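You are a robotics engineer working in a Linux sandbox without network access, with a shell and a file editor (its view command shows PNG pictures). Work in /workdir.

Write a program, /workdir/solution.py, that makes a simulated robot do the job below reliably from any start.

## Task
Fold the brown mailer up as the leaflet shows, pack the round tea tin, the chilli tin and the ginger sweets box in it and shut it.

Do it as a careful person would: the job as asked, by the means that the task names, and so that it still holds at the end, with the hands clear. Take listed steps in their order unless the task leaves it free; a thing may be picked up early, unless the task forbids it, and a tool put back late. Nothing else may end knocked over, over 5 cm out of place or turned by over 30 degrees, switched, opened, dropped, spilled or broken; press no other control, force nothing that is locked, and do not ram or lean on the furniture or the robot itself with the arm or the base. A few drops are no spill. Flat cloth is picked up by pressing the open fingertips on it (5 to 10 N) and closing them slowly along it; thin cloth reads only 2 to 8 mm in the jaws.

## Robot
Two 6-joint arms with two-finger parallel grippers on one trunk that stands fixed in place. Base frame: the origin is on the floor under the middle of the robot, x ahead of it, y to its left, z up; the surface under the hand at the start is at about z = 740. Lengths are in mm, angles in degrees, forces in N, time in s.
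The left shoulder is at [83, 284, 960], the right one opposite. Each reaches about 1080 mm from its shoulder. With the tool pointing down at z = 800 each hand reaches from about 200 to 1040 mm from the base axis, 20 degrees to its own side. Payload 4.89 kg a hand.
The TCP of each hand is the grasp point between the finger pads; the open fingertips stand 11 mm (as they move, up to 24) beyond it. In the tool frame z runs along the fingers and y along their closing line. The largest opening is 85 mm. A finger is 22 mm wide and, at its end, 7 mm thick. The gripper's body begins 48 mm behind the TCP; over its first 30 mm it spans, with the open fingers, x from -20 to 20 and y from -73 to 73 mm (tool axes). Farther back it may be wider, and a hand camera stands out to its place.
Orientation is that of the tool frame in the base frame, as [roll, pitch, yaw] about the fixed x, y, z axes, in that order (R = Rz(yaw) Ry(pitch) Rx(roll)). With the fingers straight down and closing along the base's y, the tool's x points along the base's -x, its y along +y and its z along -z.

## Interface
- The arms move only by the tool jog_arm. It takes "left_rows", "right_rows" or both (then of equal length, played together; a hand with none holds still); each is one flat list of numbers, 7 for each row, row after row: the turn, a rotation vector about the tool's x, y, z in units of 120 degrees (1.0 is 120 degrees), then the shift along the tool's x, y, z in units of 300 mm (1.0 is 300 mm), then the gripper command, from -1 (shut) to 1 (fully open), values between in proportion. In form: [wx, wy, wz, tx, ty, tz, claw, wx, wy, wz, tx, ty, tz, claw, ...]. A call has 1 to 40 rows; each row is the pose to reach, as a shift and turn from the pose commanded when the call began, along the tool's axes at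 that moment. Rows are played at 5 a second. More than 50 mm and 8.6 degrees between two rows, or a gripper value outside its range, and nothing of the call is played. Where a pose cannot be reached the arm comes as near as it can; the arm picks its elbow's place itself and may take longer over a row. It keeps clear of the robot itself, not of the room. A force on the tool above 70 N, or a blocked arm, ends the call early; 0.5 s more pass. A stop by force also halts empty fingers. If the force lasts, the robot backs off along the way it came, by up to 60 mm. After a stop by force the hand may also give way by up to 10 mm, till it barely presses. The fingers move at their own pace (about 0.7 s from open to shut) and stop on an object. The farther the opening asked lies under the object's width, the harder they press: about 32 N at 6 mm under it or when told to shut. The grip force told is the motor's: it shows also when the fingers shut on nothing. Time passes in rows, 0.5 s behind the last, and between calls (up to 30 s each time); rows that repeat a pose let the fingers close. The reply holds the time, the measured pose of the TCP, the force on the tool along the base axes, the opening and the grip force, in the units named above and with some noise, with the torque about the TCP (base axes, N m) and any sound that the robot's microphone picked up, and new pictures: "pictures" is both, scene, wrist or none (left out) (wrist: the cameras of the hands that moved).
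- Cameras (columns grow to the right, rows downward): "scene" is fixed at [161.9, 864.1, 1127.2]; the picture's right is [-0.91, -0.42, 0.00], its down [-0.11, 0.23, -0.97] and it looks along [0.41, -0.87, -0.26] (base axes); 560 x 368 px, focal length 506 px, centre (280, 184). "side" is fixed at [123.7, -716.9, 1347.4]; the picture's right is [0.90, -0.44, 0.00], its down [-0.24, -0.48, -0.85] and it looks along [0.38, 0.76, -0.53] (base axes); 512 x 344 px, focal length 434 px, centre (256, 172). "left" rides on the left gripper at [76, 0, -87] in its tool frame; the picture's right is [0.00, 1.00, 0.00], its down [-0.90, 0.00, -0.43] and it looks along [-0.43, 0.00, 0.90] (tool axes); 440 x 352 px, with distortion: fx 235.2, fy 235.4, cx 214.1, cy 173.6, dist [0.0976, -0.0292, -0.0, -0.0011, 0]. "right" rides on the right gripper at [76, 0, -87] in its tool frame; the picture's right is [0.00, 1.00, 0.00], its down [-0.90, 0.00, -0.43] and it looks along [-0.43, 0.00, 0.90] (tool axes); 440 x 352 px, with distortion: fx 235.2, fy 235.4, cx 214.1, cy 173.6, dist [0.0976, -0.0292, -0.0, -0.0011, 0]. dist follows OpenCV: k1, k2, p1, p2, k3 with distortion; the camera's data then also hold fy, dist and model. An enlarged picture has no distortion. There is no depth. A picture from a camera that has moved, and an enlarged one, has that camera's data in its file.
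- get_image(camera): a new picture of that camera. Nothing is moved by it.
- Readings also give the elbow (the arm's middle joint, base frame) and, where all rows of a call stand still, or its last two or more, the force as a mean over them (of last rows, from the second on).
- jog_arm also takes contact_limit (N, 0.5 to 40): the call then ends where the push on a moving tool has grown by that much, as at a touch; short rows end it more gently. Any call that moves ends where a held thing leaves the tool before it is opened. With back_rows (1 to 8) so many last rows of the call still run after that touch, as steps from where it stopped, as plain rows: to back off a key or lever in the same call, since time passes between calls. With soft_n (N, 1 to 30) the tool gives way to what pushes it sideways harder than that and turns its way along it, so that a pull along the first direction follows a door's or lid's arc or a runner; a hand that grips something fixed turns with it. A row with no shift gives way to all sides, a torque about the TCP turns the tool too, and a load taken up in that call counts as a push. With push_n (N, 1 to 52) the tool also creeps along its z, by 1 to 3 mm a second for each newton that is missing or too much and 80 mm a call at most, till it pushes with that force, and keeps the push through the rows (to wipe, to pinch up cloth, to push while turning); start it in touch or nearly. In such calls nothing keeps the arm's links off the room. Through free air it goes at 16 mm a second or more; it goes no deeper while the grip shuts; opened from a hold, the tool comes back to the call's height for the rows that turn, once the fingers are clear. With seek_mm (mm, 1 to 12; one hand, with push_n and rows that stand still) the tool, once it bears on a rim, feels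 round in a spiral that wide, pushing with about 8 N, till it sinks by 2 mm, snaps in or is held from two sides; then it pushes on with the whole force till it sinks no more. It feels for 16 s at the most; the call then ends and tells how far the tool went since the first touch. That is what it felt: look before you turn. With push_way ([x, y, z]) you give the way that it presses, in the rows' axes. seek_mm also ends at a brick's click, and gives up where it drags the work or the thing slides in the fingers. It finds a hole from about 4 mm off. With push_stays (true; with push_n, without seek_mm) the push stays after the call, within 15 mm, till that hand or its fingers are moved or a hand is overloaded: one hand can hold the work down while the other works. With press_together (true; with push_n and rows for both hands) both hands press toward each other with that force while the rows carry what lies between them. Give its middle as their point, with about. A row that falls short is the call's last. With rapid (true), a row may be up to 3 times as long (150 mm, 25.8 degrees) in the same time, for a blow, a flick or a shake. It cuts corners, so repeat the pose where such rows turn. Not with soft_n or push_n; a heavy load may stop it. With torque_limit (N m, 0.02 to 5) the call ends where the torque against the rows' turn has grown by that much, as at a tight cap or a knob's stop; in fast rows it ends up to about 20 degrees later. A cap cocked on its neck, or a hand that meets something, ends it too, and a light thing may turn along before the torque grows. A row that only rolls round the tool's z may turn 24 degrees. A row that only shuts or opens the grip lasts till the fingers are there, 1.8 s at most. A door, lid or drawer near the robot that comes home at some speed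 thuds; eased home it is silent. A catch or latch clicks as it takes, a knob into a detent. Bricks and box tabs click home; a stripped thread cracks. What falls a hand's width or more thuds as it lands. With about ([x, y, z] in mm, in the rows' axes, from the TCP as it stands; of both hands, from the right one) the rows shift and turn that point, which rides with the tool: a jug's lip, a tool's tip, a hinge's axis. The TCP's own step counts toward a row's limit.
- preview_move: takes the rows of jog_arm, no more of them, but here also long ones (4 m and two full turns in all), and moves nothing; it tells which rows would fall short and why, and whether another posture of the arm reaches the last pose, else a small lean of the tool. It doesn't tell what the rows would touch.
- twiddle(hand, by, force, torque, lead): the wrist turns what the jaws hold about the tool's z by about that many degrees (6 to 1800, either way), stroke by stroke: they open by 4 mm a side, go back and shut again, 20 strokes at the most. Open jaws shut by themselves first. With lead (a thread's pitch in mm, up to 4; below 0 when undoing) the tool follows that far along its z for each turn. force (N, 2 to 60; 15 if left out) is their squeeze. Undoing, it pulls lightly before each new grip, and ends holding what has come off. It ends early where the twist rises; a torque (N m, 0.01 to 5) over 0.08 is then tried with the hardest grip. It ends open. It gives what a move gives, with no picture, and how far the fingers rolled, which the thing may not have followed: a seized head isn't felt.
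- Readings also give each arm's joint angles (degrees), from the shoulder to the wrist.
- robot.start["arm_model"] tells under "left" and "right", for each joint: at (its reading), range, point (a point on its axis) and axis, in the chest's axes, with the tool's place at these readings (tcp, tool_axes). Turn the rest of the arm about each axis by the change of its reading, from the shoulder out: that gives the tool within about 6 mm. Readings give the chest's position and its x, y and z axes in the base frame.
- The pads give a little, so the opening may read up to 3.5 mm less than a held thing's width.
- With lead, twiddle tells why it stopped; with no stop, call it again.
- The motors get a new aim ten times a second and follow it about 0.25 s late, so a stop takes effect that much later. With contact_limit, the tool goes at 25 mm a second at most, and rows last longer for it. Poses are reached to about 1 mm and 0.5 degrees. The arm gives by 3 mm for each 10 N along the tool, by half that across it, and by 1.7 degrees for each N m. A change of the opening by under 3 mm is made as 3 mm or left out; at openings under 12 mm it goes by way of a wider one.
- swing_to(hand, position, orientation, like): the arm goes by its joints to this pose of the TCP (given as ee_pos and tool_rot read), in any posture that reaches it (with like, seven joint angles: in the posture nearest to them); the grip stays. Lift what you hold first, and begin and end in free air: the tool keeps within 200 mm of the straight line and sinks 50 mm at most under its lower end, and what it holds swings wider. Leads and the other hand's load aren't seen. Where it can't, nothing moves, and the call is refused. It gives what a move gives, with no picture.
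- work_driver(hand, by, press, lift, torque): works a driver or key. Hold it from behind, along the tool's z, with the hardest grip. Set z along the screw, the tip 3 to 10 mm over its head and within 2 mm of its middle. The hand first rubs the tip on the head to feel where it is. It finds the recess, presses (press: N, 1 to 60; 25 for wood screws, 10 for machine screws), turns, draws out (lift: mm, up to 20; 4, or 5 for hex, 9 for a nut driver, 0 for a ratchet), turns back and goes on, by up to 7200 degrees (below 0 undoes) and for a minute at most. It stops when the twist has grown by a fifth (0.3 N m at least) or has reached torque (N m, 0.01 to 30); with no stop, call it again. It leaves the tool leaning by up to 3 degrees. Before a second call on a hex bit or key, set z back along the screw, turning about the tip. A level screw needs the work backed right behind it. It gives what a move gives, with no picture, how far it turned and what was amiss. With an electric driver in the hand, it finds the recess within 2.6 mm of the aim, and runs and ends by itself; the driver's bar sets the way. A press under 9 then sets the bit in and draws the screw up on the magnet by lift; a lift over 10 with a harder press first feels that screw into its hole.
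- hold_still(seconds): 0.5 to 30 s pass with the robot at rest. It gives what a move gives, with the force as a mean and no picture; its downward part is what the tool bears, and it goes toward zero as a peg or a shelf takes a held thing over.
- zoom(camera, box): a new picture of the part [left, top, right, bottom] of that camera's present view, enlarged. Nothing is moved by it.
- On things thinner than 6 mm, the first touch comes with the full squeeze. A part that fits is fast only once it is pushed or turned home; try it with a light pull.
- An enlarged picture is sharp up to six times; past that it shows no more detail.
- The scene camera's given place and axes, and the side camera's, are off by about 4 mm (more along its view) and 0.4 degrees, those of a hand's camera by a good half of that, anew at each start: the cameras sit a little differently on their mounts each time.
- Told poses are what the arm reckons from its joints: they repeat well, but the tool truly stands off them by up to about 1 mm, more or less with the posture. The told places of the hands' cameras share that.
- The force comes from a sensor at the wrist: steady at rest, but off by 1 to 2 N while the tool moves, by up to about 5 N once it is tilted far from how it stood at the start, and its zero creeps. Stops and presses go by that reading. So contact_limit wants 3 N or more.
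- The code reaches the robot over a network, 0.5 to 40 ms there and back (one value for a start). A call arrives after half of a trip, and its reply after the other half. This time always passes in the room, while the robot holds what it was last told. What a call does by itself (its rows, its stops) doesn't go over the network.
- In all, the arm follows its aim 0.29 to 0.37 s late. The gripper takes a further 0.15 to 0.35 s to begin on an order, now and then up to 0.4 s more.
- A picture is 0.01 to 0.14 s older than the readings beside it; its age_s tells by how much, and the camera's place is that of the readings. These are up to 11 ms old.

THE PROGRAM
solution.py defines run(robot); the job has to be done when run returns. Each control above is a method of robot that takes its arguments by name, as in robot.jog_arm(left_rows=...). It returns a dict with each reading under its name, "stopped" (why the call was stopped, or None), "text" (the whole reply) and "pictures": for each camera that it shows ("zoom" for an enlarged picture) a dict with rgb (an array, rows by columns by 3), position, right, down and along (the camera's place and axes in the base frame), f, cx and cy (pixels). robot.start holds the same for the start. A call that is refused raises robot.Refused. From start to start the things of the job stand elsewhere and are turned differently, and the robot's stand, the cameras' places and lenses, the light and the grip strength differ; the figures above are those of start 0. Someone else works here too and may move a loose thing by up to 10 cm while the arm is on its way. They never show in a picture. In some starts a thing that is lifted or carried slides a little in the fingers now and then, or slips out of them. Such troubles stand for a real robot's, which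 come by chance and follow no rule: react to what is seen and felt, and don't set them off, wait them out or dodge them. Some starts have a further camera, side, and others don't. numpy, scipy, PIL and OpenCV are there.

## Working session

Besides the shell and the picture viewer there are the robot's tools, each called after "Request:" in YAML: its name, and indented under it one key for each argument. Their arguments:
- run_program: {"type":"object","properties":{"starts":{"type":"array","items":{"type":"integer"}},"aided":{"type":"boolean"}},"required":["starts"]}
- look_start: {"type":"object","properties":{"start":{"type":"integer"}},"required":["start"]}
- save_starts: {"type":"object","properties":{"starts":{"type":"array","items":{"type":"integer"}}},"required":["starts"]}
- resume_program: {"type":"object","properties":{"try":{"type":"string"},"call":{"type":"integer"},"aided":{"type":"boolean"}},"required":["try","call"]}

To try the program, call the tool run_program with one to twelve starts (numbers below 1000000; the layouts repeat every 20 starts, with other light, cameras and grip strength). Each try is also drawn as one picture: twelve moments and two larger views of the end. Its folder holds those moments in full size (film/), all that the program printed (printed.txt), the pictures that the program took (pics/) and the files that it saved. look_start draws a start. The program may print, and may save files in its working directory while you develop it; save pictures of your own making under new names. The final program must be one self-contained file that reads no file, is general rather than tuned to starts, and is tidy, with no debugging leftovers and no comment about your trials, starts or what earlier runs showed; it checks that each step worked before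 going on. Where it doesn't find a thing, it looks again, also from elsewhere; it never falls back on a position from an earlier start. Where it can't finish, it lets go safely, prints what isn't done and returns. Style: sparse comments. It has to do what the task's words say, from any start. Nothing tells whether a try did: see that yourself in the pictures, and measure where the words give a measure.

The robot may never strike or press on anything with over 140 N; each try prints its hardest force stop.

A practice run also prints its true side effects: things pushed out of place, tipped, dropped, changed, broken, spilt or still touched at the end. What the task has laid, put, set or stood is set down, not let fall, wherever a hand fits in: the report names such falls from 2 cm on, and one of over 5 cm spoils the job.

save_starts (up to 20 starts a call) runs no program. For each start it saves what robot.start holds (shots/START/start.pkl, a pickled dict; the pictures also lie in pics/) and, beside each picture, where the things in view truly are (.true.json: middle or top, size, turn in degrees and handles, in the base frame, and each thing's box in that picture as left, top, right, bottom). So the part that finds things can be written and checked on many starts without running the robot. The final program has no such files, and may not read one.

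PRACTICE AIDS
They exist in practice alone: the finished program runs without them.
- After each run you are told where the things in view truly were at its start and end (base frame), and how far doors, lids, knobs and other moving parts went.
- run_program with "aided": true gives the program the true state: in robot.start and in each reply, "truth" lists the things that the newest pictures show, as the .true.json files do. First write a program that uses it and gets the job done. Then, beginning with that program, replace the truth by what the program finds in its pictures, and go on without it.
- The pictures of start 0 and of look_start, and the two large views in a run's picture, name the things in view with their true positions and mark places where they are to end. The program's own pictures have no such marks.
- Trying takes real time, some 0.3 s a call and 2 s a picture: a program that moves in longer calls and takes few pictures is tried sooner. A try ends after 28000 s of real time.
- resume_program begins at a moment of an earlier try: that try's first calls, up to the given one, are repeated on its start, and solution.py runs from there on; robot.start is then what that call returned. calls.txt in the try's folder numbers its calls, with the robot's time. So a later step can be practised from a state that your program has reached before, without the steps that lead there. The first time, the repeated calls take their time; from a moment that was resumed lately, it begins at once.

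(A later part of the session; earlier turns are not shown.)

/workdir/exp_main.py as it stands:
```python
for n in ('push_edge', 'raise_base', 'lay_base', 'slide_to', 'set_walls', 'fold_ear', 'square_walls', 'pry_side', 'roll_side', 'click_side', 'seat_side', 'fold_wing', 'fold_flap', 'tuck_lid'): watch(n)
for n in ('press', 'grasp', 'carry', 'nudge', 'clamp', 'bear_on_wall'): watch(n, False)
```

Request:
resume_program:
  try: "080_start136"
  call: 222
  aided: true

```text
start 136: the program ran to its end; ended at 674 s after 57 calls; force stops 0; side effects: parcel right side is still touched; parcel right inner is still touched; parcel left side is still touched; parcel left inner is still touched; picture: runs/081_start136/film.png
truly, at the start (base frame, mm): brown mailer middle [359.0, -289.0, 741.0], turned -71.0 degrees; round tea tin middle [299.0, -29.0, 751.0], turned 169.0 degrees; brown mailer inside top [362.0, -288.0, 743.0], turned -71.0 degrees; chilli tin middle [398.0, 8.0, 752.0], turned -73.0 degrees; ginger sweets box middle [502.0, -30.0, 750.0], turned 119.0 degrees; brown mailer right inner wall middle [417.0, -463.0, 741.0], turned to 0.0 degrees (shut 90.0, open 0.0); brown mailer right wall top middle [407.0, -432.0, 741.0], turned to 0.0 degrees (shut 90.0, open 0.0); brown mailer right outer wall middle [396.0, -401.0, 741.0], turned to -0.0 degrees (shut 90.0, open 0.0); brown mailer right back ear middle [471.0, -366.0, 741.0], turned to 0.0 degrees (shut 90.0, open 0.0); brown mailer right front ear middle [315.0, -418.0, 741.0], turned to -0.0 degrees (shut 90.0, open 0.0); brown mailer left lid wing middle [485.0, -143.0, 741.0], turned to 0.0 degrees (shut 90.0, open 0.0); brown mailer right lid wing middle [547.0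, -330.0, 741.0], turned to 0.0 degrees (shut 90.0, open 0.0); brown mailer tuck flap middle [590.0, -212.0, 741.0], turned to -0.0 degrees (shut 90.0, open 0.0); brown mailer left back ear middle [402.0, -160.0, 741.0], turned to 0.0 degrees (shut 90.0, open 0.0); tea towel middle [444.0, -729.0, 760.0], its own corners [[447.0, -724.0, 741.0], [365.0, -627.0, 744.0], [507.0, -687.0, 741.0], [431.0, -888.0, 741.0]], 27% lying open; mailer leaflet middle [750.0, -261.0, 873.0], turned -96.0 degrees
truly, at the end (base frame, mm): brown mailer middle [478.0, -145.0, 742.0], turned -87.0 degrees; round tea tin middle [449.0, 181.0, 751.0], turned 169.0 degrees; brown mailer inside top [482.0, -145.0, 743.0], turned -87.0 degrees; chilli tin middle [369.0, 170.0, 752.0], turned -73.0 degrees; ginger sweets box middle [640.0, 100.0, 750.0], turned 180.0 degrees; brown mailer left inner wall middle [474.0, -76.0, 773.0], turned to 55.3 degrees (shut 90.0, open 0.0); brown mailer left outer wall middle [473.0, -57.0, 771.0], turned to 90.4 degrees (shut 90.0, open 0.0); brown mailer left wall top middle [473.0, -61.0, 800.0], turned to 99.1 degrees (shut 90.0, open 0.0); brown mailer left front ear middle [442.0, -62.0, 770.0], turned to 90.0 degrees (shut 90.0, open 0.0); brown mailer right wall top middle [483.0, -229.0, 801.0], turned to 88.1 degrees (shut 90.0, open 0.0); brown mailer right front ear middle [452.0, -231.0, 770.0], turned to 89.8 degrees (shut 90.0, open 0.0); brown mailer left back ear middle [504.0, -58.0, 770.0], turned to 90.1 degrees (shut 90.0, open 0.0); brown mailer right inner wall middle [482.0, -226.0, 772.0], turned to 92.4 degrees (shut 90.0, open 0.0); brown mailer right outer wall middle [483.0, -233.0, 771.0], turned to 90.3 degrees (shut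 90.0, open 0.0); brown mailer right back ear middle [514.0, -228.0, 770.0], turned to 89.8 degrees (shut 90.0, open 0.0); brown mailer front wall middle [423.0, -148.0, 771.0], turned to 88.3 degrees (shut 90.0, open 0.0)
truly, parts that move: brown mailer right inner wall turns from 90 (shut) to 0 (open) degrees: 0 at the start, 0 to 110.9 on the way, 92.4 at the end; brown mailer right wall top turns from 90 (shut) to 0 (open) degrees: 0 at the start, 0 to 98.8 on the way, 88.1 at the end; brown mailer right outer wall turns from 90 (shut) to 0 (open) degrees: -0 at the start, -0.1 to 90.4 on the way, 90.3 at the end; brown mailer right back ear turns from 90 (shut) to 0 (open) degrees: 0 at the start, -8.2 to 150.6 on the way, 89.8 at the end; brown mailer right front ear turns from 90 (shut) to 0 (open) degrees: -0 at the start, -21.7 to 153.5 on the way, 89.8 at the end; brown mailer left lid wing turns from 90 (shut) to 0 (open) degrees: 0 at the start, 0 to 0.7 on the way, 0.4 at the end; brown mailer right lid wing turns from 90 (shut) to 0 (open) degrees: 0 at the start, 0 to 0.1 on the way, 0 at the end; brown mailer tuck flap turns from 90 (shut) to 0 (open) degrees: -0 at the start, -0 to 0.1 on the way, 0.1 at the end
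```

```bash
cd /workdir; ./L | cut -c1-150 | sed 's/ \+/ /g; s/tilt.*//'
```

```text
/workdir/runs/081_start136
grip 40.2
 feel [0.0 0.0 -1.0] 4.4
 feel [-1.0 0.0 0.0] 9.4
0 o 1.7 t 2.4 i 2.2 tab [213.3 10.3] tip [189.8 -0.4 10.3] F [4.6 -0.5 0.3] w 41.0 box [-0.3 1.5] 
0 o 2.6 t 8.1 i 8.0 tab [210.4 24.6] tip [186.6 -0.7 23.6] F [6.8 0.6 1.5] w 41.3 box [-0.3 1.5] 
0 o 1.9 t 19.3 i 16.4 tab [200.8 42.3] tip [177.3 -0.3 40.8] F [5.3 -0.2 1.8] w 41.0 box [-0.3 1.5] 
0 o -0.0 t 39.9 i 17.7 tab [184.4 56.2] tip [162.6 -0.5 54.5] F [3.4 -0.2 2.3] w 41.0 box [0.7 1.6] 
0 o -0.0 t 60.0 i 17.8 tab [163.3 65.7] tip [142.2 -0.6 63.9] F [2.7 -0.8 5.5] w 41.0 box [0.7 1.6] 
0 o 0.0 t 27.2 i 4.3 tab [204.2 35.8] tip [200.5 -0.6 42.1] F [-0.4 -0.5 0.5] w 40.2 box [1.7 1.7] 
4 o 8.0 t 38.8 i 8.6 tab [185.2 63.8] tip [177.2 -4.5 19.3] F [1.8 -2.1 -1.0] w 10.1 box [1.7 1.7] 
8 o 20.1 t 43.1 i 9.5 tab [164.5 84.9] tip [175.3 -4.9 33.1] F [2.4 -2.2 -1.8] w 35.5 box [2.7 1.7] 
12 o 37.1 t 43.3 i 9.6 tab [136.4 103.6] tip [156.9 -4.7 50.3] F [2.2 -2.1 -1.5] w 35.5 box [1.7 1.7] 
16 o 54.6 t 43.1 i 9.6 tab [103.7 113.5] tip [135.6 -5.2 61.5] F [2.4 -1.9 -0.9] w 35.5 box [1.7 1.7] 
20 o 72.5 t 41.9 i 9.5 tab [69.8 113.7] tip [112.7 -5.2 65.1] F [2.0 -1.5 -0.2] w 35.5 box [1.7 1.7] 
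24 o 90.1 t 39.4 i 9.0 tab [38.9 105.5] tip [88.4 -5.0 64.7] F [2.4 -1.9 0.0] w 35.5 box [1.7 1.7] 
28 o 90.4 t 43.8 i 9.3 tab [34.9 101.1] tip [81.2 -5.0 63.2] F [2.7 -3.5 1.8] w 30.8 box [1.7 1.7] 
0 o 90.5 t 55.8 i 12.2 tab [26.4 86.4] tip [78.7 -5.1 61.4] F [3.4 -0.8 1.2] w 30.8 box [1.7 1.7] 
4 o 90.4 t 70.6 i 13.6 tab [21.8 68.6] tip [76.6 -4.9 58.2] F [1.8 -1.7 2.0] w 30.8 box [1.7 1.7] 
8 o 90.4 t 88.1 i 13.1 tab [22.4 49.0] tip [75.1 -5.2 53.8] F [2.7 -0.0 2.7] w 31.2 box [1.7 1.7] 
12 o 90.4 t 99.2 i 16.7 tab [27.5 33.2] tip [74.8 -5.1 48.1] F [3.6 -0.2 6.4] w 31.6 box [0.7 1.6] 
16 o 90.4 t 99.4 i 35.7 tab [39.1 17.1] tip [74.4 -5.0 34.5] F [3.6 -0.6 5.7] w 33.1 box [1.7 1.7] 
 [275] ['stopped in row 4 (left hand): the held thing left the tool; the commanded pose is now the measured one']
20 o 90.4 t 99.1 i 55.3 tab [55.6 5.7] tip [75.1 -4.1 17.6] F [4.0 -1.8 4.0] w 28.9 box [-0.4 2.5] 
24 o 90.4 t 99.1 i 55.3 tab [55.6 5.7] tip [75.1 -4.1 17.6] F [3.7 -1.6 3.7] w 28.9 box [-0.4 2.5] 
```

```bash
cd /workdir; ls; wc -l src/*.py dev.py exp_main.py; cat src/a_core.py
```

```text
L
M
S
dbg2.py
dbg3.py
dbg4.py
dbgfit.py
dev.py
exp.py
exp_main.py
geo.py
h.py
kin.py
lay.py
lib.py
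mock.py
mock2.py
model.py
mont.py
old_exp.py
old_stub.py
pics
rect.py
res.pkl
runs
shots
solution.py
src
start0
steps.py
stub.py
t1.py
t10.py
t2.py
t3.py
t4.py
t5.py
t6.py
t7.py
t8.py
t9.py
tab.py
v
vt.py
  236 src/a_core.py
  229 src/b_see.py
  310 src/c_fold.py
   73 src/d_goods.py
   92 src/e_shut.py
  294 src/f_job.py
  121 dev.py
    3 exp_main.py
 1358 total
"""Folds the brown mailer, packs the two tins and the sweets box and shuts it.

Motions are written for the right hand in a frame on the work (X right, Y back, Z up from the table).
The left hand plays them mirrored, so +X is always the moving hand's own side.
"""
import re
from contextlib import suppress

import cv2
import numpy as np
from scipy.ndimage import map_coordinates
from scipy.optimize import least_squares
from scipy.spatial.transform import Rotation

TABLE = 740.0
OWN, BACK, ACROSS, FRONT = 0, 90, 180, 270


class Trouble(Exception):
    """A step did not work."""


def vec(*values):
    return np.array(values, float)


def sind(angle):
    return np.sin(np.radians(angle))


def cosd(angle):
    return np.cos(np.radians(angle))


def unit(angle):
    return vec(cosd(angle), sind(angle))


def spin(axis, angle):
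    return Rotation.from_euler(axis, angle, degrees=True).as_matrix()


def wrap(angle, period=360):
    return (angle + period / 2) % period - period / 2


def tool(camera, lean=0, tilt=0):
    """Fingers down with the camera toward one bearing, then the body tilted toward another."""
    return spin('z', lean) @ spin('y', tilt) @ spin('z', camera - lean) @ np.diag([1., -1, -1])


def finger_reach(opening):
    return np.sqrt(57.5 ** 2 - (opening / 2 - 5.5) ** 2) - 33


class Pose:
    def __init__(self, p, R, w):
        self.p, self.R, self.w = np.array(p, float), np.array(R, float), float(w)

    def moved(self, x=0, y=0, z=0):
        return Pose(self.p + (x, y, z), self.R, self.w)

    def drawn(self, distance):
        return Pose(self.p - distance * self.R[:, 2], self.R, self.w)

    def open(self, opening):
        return Pose(self.p, self.R, opening)

    def tip(self):
        return self.p + finger_reach(self.w) * self.R[:, 2]

    def turn_to(self, other):
        return Rotation.from_matrix(self.R.T @ other.R).as_rotvec(degrees=True)

    def toward(self, other, share):
        turn = Rotation.from_rotvec(self.turn_to(other) * share, degrees=True).as_matrix()
        return Pose(self.p + (other.p - self.p) * share, self.R @ turn, self.w + (other.w - self.w) * share)

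    def steps_through(self, poses, step, turn):
        rows = []
        for last, pose in zip([self] + poses, poses):
            span = max(np.linalg.norm(pose.p - last.p) / step, np.linalg.norm(last.turn_to(pose)) / turn)
            count = max(int(np.ceil(span - 1e-6)), 1)
            rows += [last.toward(pose, i / count) for i in range(1, count + 1)]
        return rows


def at(point, R, w=0, x=0, y=0):
    """The pose that puts the spot (x, y) of the fingertips' plane at the point."""
    return Pose(np.array(point, float) - R @ vec(x, y, finger_reach(w)), R, w)


SHUT_TIP = np.array([(i * x, j * y, z) for x, y, z in ((11, 6.5, 0), (7, 13, -6.5)) for i in (1, -1) for j in (1, -1)])


def poke(point, normal, R):
    """Shut fingers that just touch the plane through the point, their lowest corner at its height."""
    corners = SHUT_TIP @ R.T
    return at(vec(*point) - normal * (corners @ normal).max() - (0, 0, corners[:, 2].min()), R)


class Frame:
    def __init__(self, x, y, yaw, z=TABLE):
        self.origin, self.yaw, self.axes = vec(x, y, z), yaw, spin('z', yaw)

    def world(self, points):
        return np.asarray(points, float) @ self.axes.T + self.origin

    def local(self, points):
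        return (np.asarray(points, float) - self.origin) @ self.axes

    def moved(self, x=0, y=0, yaw=0):
        place = self.world((x, y, 0))
        return Frame(place[0], place[1], self.yaw + yaw, place[2])


class Hand:
    def __init__(self, rig, name):
        self.rig, self.name, self.side = rig, name, 1 if name == 'right' else -1
        self.flip, self.swap = np.diag([self.side, 1., 1]), np.diag([1., self.side, 1])
        self.aim = self.measured()

    def read(self, what):
        return self.rig.reply[f'{self.name}_{what}']

    def measured(self):
        R = Rotation.from_euler('xyz', self.read('tool_rot'), degrees=True).as_matrix()
        return Pose(self.read('ee_pos'), R, np.clip(self.read('opening'), 0, 85))

    def world(self, pose, frame=None):
        frame = frame or self.rig.box
        return Pose(frame.world(self.flip @ pose.p), frame.axes @ self.flip @ pose.R @ self.swap, pose.w)

    def local(self, pose, frame=None):
        frame = frame or self.rig.box
        return Pose(self.flip @ frame.local(pose.p), self.flip @ frame.axes.T @ pose.R @ self.swap, pose.w)

    def now(self, frame=None):
        return self.local(self.aim, frame)

    def real(self, frame=None):
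        return self.local(self.measured(), frame)

    def reach(self, point):
        """Level distance from the shoulder's upright axis."""
        return np.linalg.norm(point[:2] - self.rig.shoulders[self.name][:2])

    def force(self):
        return self.flip @ self.rig.box.axes.T @ vec(*self.read('force'))

    def go(self, path, frame=None, step=30, turn=7, **options):
        """Plays the poses in turn; returns the reason of a stop by touch or by a loss, if any."""
        rows, stops = [self.world(pose, frame) for pose in (path if isinstance(path, list) else [path])], []
        while rows:
            rows = self.aim.steps_through(rows, step, turn)
            played, why = self.play(rows[:40], **options)
            stops += [why] if why else []
            if stops.count('force') > 1 or len(stops) > 6:
                raise Trouble(f'the {self.name} hand is blocked')
            rows = [] if why == 'touch' else rows[played:]
        return next((why for why in ('touch', 'loss') if why in stops), None)

    def travel(self, pose, frame=None):
        """Up, across and down."""
        now = self.now(frame)
        top = max(now.p[2], pose.p[2])
        self.go([now.moved(z=top - now.p[2]), pose.moved(z=top - pose.p[2]), pose, pose], frame, step=45, turn=8)

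    def rows(self, poses):
        rows = [np.r_[self.aim.turn_to(q) / 120, self.aim.R.T @ (q.p - self.aim.p) / 300, np.clip(q.w / 42.5 - 1, -1, 1)]
                for q in poses]
        return {self.name + '_rows': np.ravel(rows).tolist()}

    def reaches(self, poses, frame):
        return 'would fall short' not in self.rig.robot.preview_move(**self.rows([self.world(pose, frame) for pose in poses]))['text']

    def play(self, poses, **options):
        """One call. Returns the count of rows done and why it stopped; the other hand gets its hold back."""
        text = self.rig.call('jog_arm', **self.rows(poses), **options)['text']
        self.aim, stopped = poses[-1], self.rig.reply['stopped']
        if not stopped and 'out of reach' not in text:
            if np.linalg.norm(self.read('force')) > 45:
                raise Trouble(f'the {self.name} hand met something hard')
            return len(poses), None
        other = self.rig.other(self)
        held = other.aim
        for hand in (self, other) if stopped else (self,):
            hand.aim = hand.measured().open(hand.aim.w)
        short = re.search(r'out of reach.*?row (\d+).*?short by ([\d.]+) mm', text)
        if short and not stopped and float(short[2]) < 15 and int(short[1]) < len(poses):
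            return int(short[1]), 'short'
        if 'contact_limit' in options and 'as was asked' in text:
            why = 'touch'
        elif 'held thing left' in text:
            why = 'loss'
        elif 'passed its limit' in text:
            why = 'force' if f'({self.name} hand)' in text else 'jolt'
        else:
            raise Trouble(f'the {self.name} arm was stopped: {stopped or "out of reach"}')
        if np.linalg.norm(held.p - other.aim.p) > 2:
            other.go([other.local(held)] * 2, step=8)
        row = re.search(r'in row (\d+)', text)
        done = max(int(row[1]) - 1, 0) if row else 0
        self.aim = self.aim.open(poses[min(done, len(poses) - 1)].w)
        return done, why

    def feel(self, start, way, least=3.0, steps=8):
        """Steps on from the start until something resists; returns how far off it lay, or None."""
        self.go([start] * 3, step=8)
        free = self.force()
        for i in range(1, steps + 1):
            self.go([start.moved(*(way * 2 * i))] * 3)
            push = (free - self.force()) @ way
            if push > least:
                return (self.real().p - start.p) @ way - push / 25
        return None


class Rig:
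    def __init__(self, robot):
        self.robot, self.reply = robot, robot.start
        self.shoulders = {name: vec(*robot.start['arm_model'][name]['point'][0]) for name in ('left', 'right')}
        self.box = Frame(400, -180, -90)
        self.left, self.right = Hand(self, 'left'), Hand(self, 'right')
        self.clicks = 0

    def other(self, hand):
        return self.left if hand is self.right else self.right

    def call(self, control, **arguments):
        self.reply = getattr(self.robot, control)(**arguments)
        self.clicks += sum(line.count('click') for line in self.reply['text'].splitlines() if line.startswith('heard'))
        return self.reply

    def wait(self, seconds):
        self.call('hold_still', seconds=seconds)
```

```bash
cd /workdir; cat src/c_fold.py
```

```text
DOWN = vec(0, 0, -1)
GRIP_X = -28
REST = at((230, -10, 190), tool(OWN, OWN, 15))


def press(hand, x, y, lean, opening=0, depth=8):
    def spot(z):
        return at((x, y, z), tool(OWN, OWN, lean), opening, x=11)

    hand.go([spot(110), spot(14)])
    hand.go(spot(-depth), step=5)


def leave(hand):
    pose = hand.now()
    pose = pose.open(pose.w + 8 if pose.w else 0)
    hand.go([pose.moved(z=20), pose.moved(z=115), REST])


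def feel_floor(hand, finger, place):
    """The height at which the finger just bears on the table, as felt on the card. finger(place, z) is its pose."""
    hand.go([finger(place, 100), finger(place, 12)], step=45)
    depth = hand.feel(finger(place, 7), DOWN)
    if depth is None:
        raise Trouble('the blank was not felt')
    return 3.8 - depth


def feel_edge(hand, finger, edge):
    """Feels for the edge that should lie at that place. Returns the floor's height and the edge's place, or None."""
    floor, inward = feel_floor(hand, finger, edge - 17), finger(0, 0).p - finger(1, 0).p
    for start in (edge + 7, edge + 11):
        hand.go([hand.now().moved(z=4)] + [finger(start + 1, 8)] * 3)
        free = hand.force()
        hand.go([finger(start, floor)] * 3, step=8)
        # Bearing harder on the table, the finger's drag would pass for the edge.
        floor += 0.3 * max(0, (hand.force() - free)[2] - 2)
        gap = hand.feel(finger(start, floor), inward, least=3.5)
        if gap is not None:
            return floor, start - gap
        floor -= 0.6
    hand.go(hand.now().moved(z=8))
    return floor + 1.2, None


def cramped(hand, frame, margin=0):
    """Whether the blank's front edge is too near the shoulder for the hand to lift it."""
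    return hand.reach(frame.world((GRIP_X, -120, 0))) < 332 + margin


def near_trunk(frame, margin=0):
    return np.linalg.norm(frame.world((GRIP_X, -160, 0))[:2]) < 194 + margin


def push_edge(hand, course, edge, y, opening):
    """Pushes the flat blank through these frames with both fingertips, by an edge that faces their +X."""
    def fingers(x, z):
        return at((x, y, z), tool(OWN, ACROSS, 12), opening, x=-11)

    hand.rig.box = course[0]
    z = feel_floor(hand, fingers, edge - 25) + 0.7
    hand.go([fingers(edge - 25, 10), fingers(edge + 6, 10), fingers(edge + 6, z), fingers(edge + 6, z)], step=15)
    hand.go([hand.local(hand.world(fingers(edge, z), frame)) for frame in course], step=12)
    hand.rig.box = course[-1]
    hand.go([fingers(edge + 5, z + 1), fingers(edge + 5, 60)])


def push_left(hand):
    """The course is bent so that the blank stays against both fingers."""
    course = [hand.rig.box]
    by_end = course[0].yaw > -92 and hand.reach(course[0].world((211, 0, 0))) > 280
    while cramped(hand, course[-1], 14):
        skew = course[-1].yaw + 90
        turn = -np.clip(skew, 0, 1.1) if by_end else np.clip(-skew, 0, 0.8)
        drift = 1.5 if by_end else 2 * turn - 1.7
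        course.append(course[-1].moved(y=53, yaw=turn).moved(-10, drift - 53))
    push_edge(hand, course, *((213.7, 0, 58) if by_end else (134.7, 78, 16)))


def push_back(hand):
    course = [hand.rig.box]
    while near_trunk(course[-1], 10):
        course.append(course[-1].moved(y=5))
    push_edge(hand, [frame.moved(yaw=-90) for frame in course], 112.7, 0, 58)
    hand.rig.box = course[-1]


def front_grip(base, wall, opening=0, load=0, hinge=55):
    """Fingers on the front wall, with the base swung up about the back crease and the wall about its own."""
    y, z = (108 - load) * unit(base) + 34 * unit(base + wall)
    return at((GRIP_X, hinge - y, 1.5 + z), tool(OWN, BACK, base + wall - 90), opening)


def lift_front(hand):
    """Pries the blank up by its front edge till the crease sets, then again from under that edge, and grips it."""
    def finger(y, z, opening=50):
        return at((GRIP_X, 54 - y, z), tool(OWN, FRONT, 6), opening, y=opening / 2)

    def prying(angle, slack=0):
        y, z = (166.7 - np.interp(angle, [0, 8, 25, 60], [2, 3, 4, 8]) + slack) * unit(angle)
        return finger(y, floor + z)

    def lifting(angle):
        y, z = (166.7 - np.interp(angle, [30, 50], [3, 0])) * unit(angle)
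        return finger(y, floor + z - np.interp(angle, [3, 14, 30], [7, 16, 24]), np.interp(angle, [15, 45, 70], [70, 50, 25]))

    floor, edge = feel_edge(hand, finger, 166.7)
    if edge is not None:
        hand.rig.box = hand.rig.box.moved(y=166.7 - edge)
        hand.go([prying(a) for a in range(0, 58, 3)], step=15)
        hand.go([prying(a, np.interp(a, [10, 35, 57], [12, 12, 2])) for a in range(51, 8, -6)])
    hand.go([lifting(3).moved(y=-13)] * 2 + [lifting(a) for a in range(3, 73, 3)] + [front_grip(70, 20, 20)] + [front_grip(70, 20)] * 4)
    return hand.read('opening') > 1.5


def pinning(z):
    return at((20 - GRIP_X, 95, z), tool(315, 45, 44), y=-6.5)


def pin_back(hand):
    hand.go([pinning(120), pinning(14)])
    hand.go(pinning(-8), step=5)


def unpin(hand):
    hand.go([pinning(20), pinning(40).moved(40, 30), pinning(150).moved(160, 30), REST.moved(z=30)])


def raise_base(hand):
    hand.go([front_grip(a, f, load=load) for a, f, load in ((76, 16, 1.5), (82, 12, 3), (88, 9, 4.5), (92, 8, 4.5))])


def lay_base(hand):
    """Creases the back wall well past square, then lays the base down, which stands up the front wall."""
    hand.go([front_grip(a, np.interp(a, [92, 130], [8, -8]), load=np.interp(a, [92, 140], [4.5, 3]))
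             for a in [*range(96, 136, 5), 136, 136, 136]])
    hand.go([front_grip(a, np.interp(a, [110, 130], [3, -8]), load=np.interp(a, [90, 110, 140], [-4, 0, 3]))
             for a in range(130, 74, -6)])
    hand.go([front_grip(a, np.interp(a, [0, 70], [90, 5]), load=np.interp(a, [0, 20, 55, 70], [0, 1, 1, -2]))
             for a in range(70, -1, -5)] + [front_grip(0, 90, hinge=54)] * 2)


def slide_to(hand, frame):
    grip = hand.now()
    hand.rig.box = frame
    hand.go([grip.moved(z=1), grip, grip], step=15, turn=4)


def wall_poke(end, angle, radius=50, tilt=5):
    """Shut fingers against the outside of the back (end = 1) or front (end = -1) wall."""
    R, normal = tool(OWN, 90 * end, tilt), vec(0, -end * sind(angle), cosd(angle))
    point = vec(-30, end * (54 + radius * cosd(angle)), 1.5 + radius * sind(angle))
    return at(point - normal * (1.5 + (SHUT_TIP @ R.T @ normal).max()), R)


def set_walls(hand, holder):
    """Overbends the back and front walls so that they stay upright."""
    def back(angle, radius=50):
        return wall_poke(1, angle, radius, np.interp(angle, [95, 140], [38, 8]))

    def above(y, z=260):
        return at((-30, y, z), tool(OWN))

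    press(holder, 172, 0, 25, opening=72, depth=10)
    grip = hand.now().open(30)
    hand.go([grip] * 3 + [grip.moved(0, -15, 70)])
    hand.go([above(-20), above(200, 250), wall_poke(1, 48, 205, 10), wall_poke(1, 62, 200, 20), wall_poke(1, 76, 200, 30),
             back(90, 200), back(92, 125), back(95)] + [back(a) for a in [*range(100, 150, 8), 150, 150]])
    hand.rig.wait(30)
    hand.go([back(a) for a in range(142, 90, -8)] + [back(85).moved(y=15), back(85, 150).moved(y=25), above(120)])
    hand.go([above(-40), above(-125, 100), above(-125, 18)] + [wall_poke(-1, a).moved(0, -6, -10) for a in (45, 55)]
            + [wall_poke(-1, a) for a in [*range(70, 151, 8), 152, 152]])
    hand.rig.wait(30)
    hand.go([wall_poke(-1, a, r) for a, r in ((142, 50), (132, 51), (120, 54), (108, 58), (96, 64))] + [above(-65, 110)])
    leave(holder)


def overbend(hand, poking, top, seconds):
    """Bends a panel far past square and lets it spring back. Tells whether its push on the way in is gone on the way out."""
    hand.go([poking(a) for a in range(-15, 85, 10)] + [poking(85)] * 3)
    push = hand.force()
    hand.go([poking(a) for a in [*range(95, top, 10), top, top]])
    hand.rig.wait(seconds)
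    hand.go([poking(a) for a in range(top - 12, 90, -12)] + [poking(85)] * 3)
    push -= hand.force()
    hand.go(poking(70))
    print('   push', push)
    return np.linalg.norm(push) > 1


def ear_poke(end, angle):
    out, normal = vec(cosd(angle), -end * sind(angle), 0), vec(-sind(angle), -end * cosd(angle), 0)
    if end > 0:
        forward, outward = np.interp(angle, [10, 100], [0, 19]), np.interp(angle, [50, 150], [45, 14])
    else:
        forward, outward = np.interp(angle, [0, 40, 90, 140], [4, 2, -3, -5]), np.interp(angle, [30, 80], [32, 22])
    point = vec(85, end * 55, 7 + 4 * max(0, sind(angle))) + np.interp(angle, [30, 60], [38, 33]) * out - 1.5 * normal
    return poke(point, normal, spin('x', forward) @ spin('y', outward) @ tool(FRONT))


def fold_ear(hand, end):
    start = ear_poke(end, -15).moved(y=24 * end)
    way = [start.moved(50, -70, 100), start.moved(60, 0, 60)] if end > 0 else [start.moved(z=75)]
    for _ in range(3):
        hand.go(way + [start])
        stays = overbend(hand, lambda angle: ear_poke(end, angle), 155, 15)
        hand.go(hand.now().moved(50, 0, 75))
        if stays:
            return
    raise Trouble(f'an ear on the {hand.name} does not stay folded')


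def square_walls(hand):
    def back(y):
        return poke((70, y, 30), vec(0, -1, 0), spin('x', -22) @ spin('y', 45) @ tool(FRONT))

    def front(y):
        return poke((65, -y, 40), vec(0, 1, 0), spin('y', 8) @ tool(FRONT))

    behind, before = back(82), front(105)
    way = [behind.moved(110, 0, 50), behind.moved(40, 0, 8), behind]
    hand.go([behind.moved(110, -60, 80)] + way + [back(y) for y in (72, 64, 59, 56, 54.5, 54.5, 54.5, 60, 72)] + way[::-1])
    hand.go([before.moved(70, 0, 60), before.moved(z=40), before]
            + [front(y) for y in (80, 70, 62, 57, 54.5, 54.5, 54.5, 60, 75)] + [front(80).moved(z=50)])


def pry_side(hand):
    """Bends the inner wall up by its edge, so that a finger gets under it afterwards. Tells whether it came along."""
    def finger(x, z):
        return at((x, 0, z), tool(FRONT, OWN, 5), 40, y=-20)

    def arc(angle, load):
        return finger(*(vec(146.4, floor) + 6.7 * unit(max(angle / 2, angle - 16)) + (57 - load) * unit(angle)))

    hand.go([finger(194, 100)] * 2)
    free = hand.force()
    floor, edge = feel_edge(hand, finger, 211)
    if edge is None:
        return False
    before, load, last, pushes = hand.rig.box, 2.0, 0, []
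    hand.rig.box = before.moved(hand.side * (edge - 210.1))
    for angle in (8, 22, 40, 58, 78):
        hand.go([arc(a, load) for a in [*np.linspace(last, angle, 5), angle, angle]], step=10)
        pushes.append((hand.force() - free)[::2] @ unit(angle))
        load, last = load + np.clip((4.5 - pushes[-1]) / 3.5, -1, 1), angle
    hand.go([arc(a, np.interp(a, [30, 45, 78], [-20, -6, load])) for a in range(70, 25, -8)])
    if max(pushes[-2:]) < 1.8:
        hand.rig.box = before
        return False
    return True


def roll_pose(outer, inner, radius, opening=None):
    """One finger on the inner wall; with no opening given, the other leans on the upright outer wall."""
    touch = (vec(88, 1.5) + 59.3 * unit(outer) + 6.7 * unit(outer + np.clip(inner - outer - 20, 20, 88))
             + radius * unit(inner) + 1.5 * unit(inner - 90))
    normal, pad, lean = unit(inner + 90), touch, 42
    for _ in range(4):
        if opening is None:
            span = pad - (89, min(50, pad[1]))
            lean, width = np.degrees(np.arctan2(span[1], -span[0])), np.hypot(*span)
        else:
            width = np.clip((pad[1] - 16) / sind(lean), 0, opening)
        across, up = unit(180 - lean), unit(90 - lean)
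        corners = np.array([0 * across, 6.5 * across, 13 * across + 6.5 * up])
        if inner > 180 - lean - 1e-9:
            pad = touch - corners[np.argmax(corners @ normal)]
        else:
            pad = touch - normal * (corners @ normal).max() - 3 * across
    return at((pad[0], -4, pad[1]), tool(FRONT, OWN, lean), width, y=width / 2)


def rolled(inner):
    return roll_pose(90, inner, np.interp(inner, [150, 190, 218, 246], [16, 21, 30, 50]))


def roll_side(hand, first):
    """Stands the outer wall up from its first angle against the ears and rolls the inner wall over them."""
    def rising(outer):
        return roll_pose(outer, outer + np.interp(outer, [40, 88], [54, 58]), np.interp(outer, [40, 88], [18, 16]), 36)

    start = rising(first).moved(62)
    hand.go([hand.now().moved(30, 0, 10), start.moved(z=30), start, start.moved(-30), start.moved(-50)]
            + [rising(a) for a in range(first, 89, 4)] + [rolled(150)])
    hand.go([rolled(a) for a in [*range(154, 247, 4), 246, 246]], turn=4)


def astride(opening, z, x=84.6):
    return at((x, -4, z), tool(FRONT), opening)


def click_side(hand):
    """A rising pinch lifts the tabs along the base; eased off, the fingers rub them down into their slots."""
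    heard = hand.rig.clicks
    for x in (87, 88, 86):
        hand.go([astride(w, 15 + i, 89.5 - max(w, 9) / 2) for i, w in enumerate((27, 24, 21, 18, 15, 12, 6, 0, 0))] + [astride(0, 21)])
        hand.go([astride(13, 20, x)] * 4)
        hand.go([astride(13, 9, x)] * 2, step=2)
        if hand.rig.clicks > heard:
            break
        hand.go([astride(27, 12, 77)] * 3)
    hand.go([astride(30, 11)] * 4 + [astride(30, 75)])


def seat_side(hand):
    hand.go([astride(0, 75)] * 4 + [astride(0, 67)])
    hand.go([astride(0, 53)] * 3, step=4)
    hand.go([astride(0, 64), astride(0, 90)])
```

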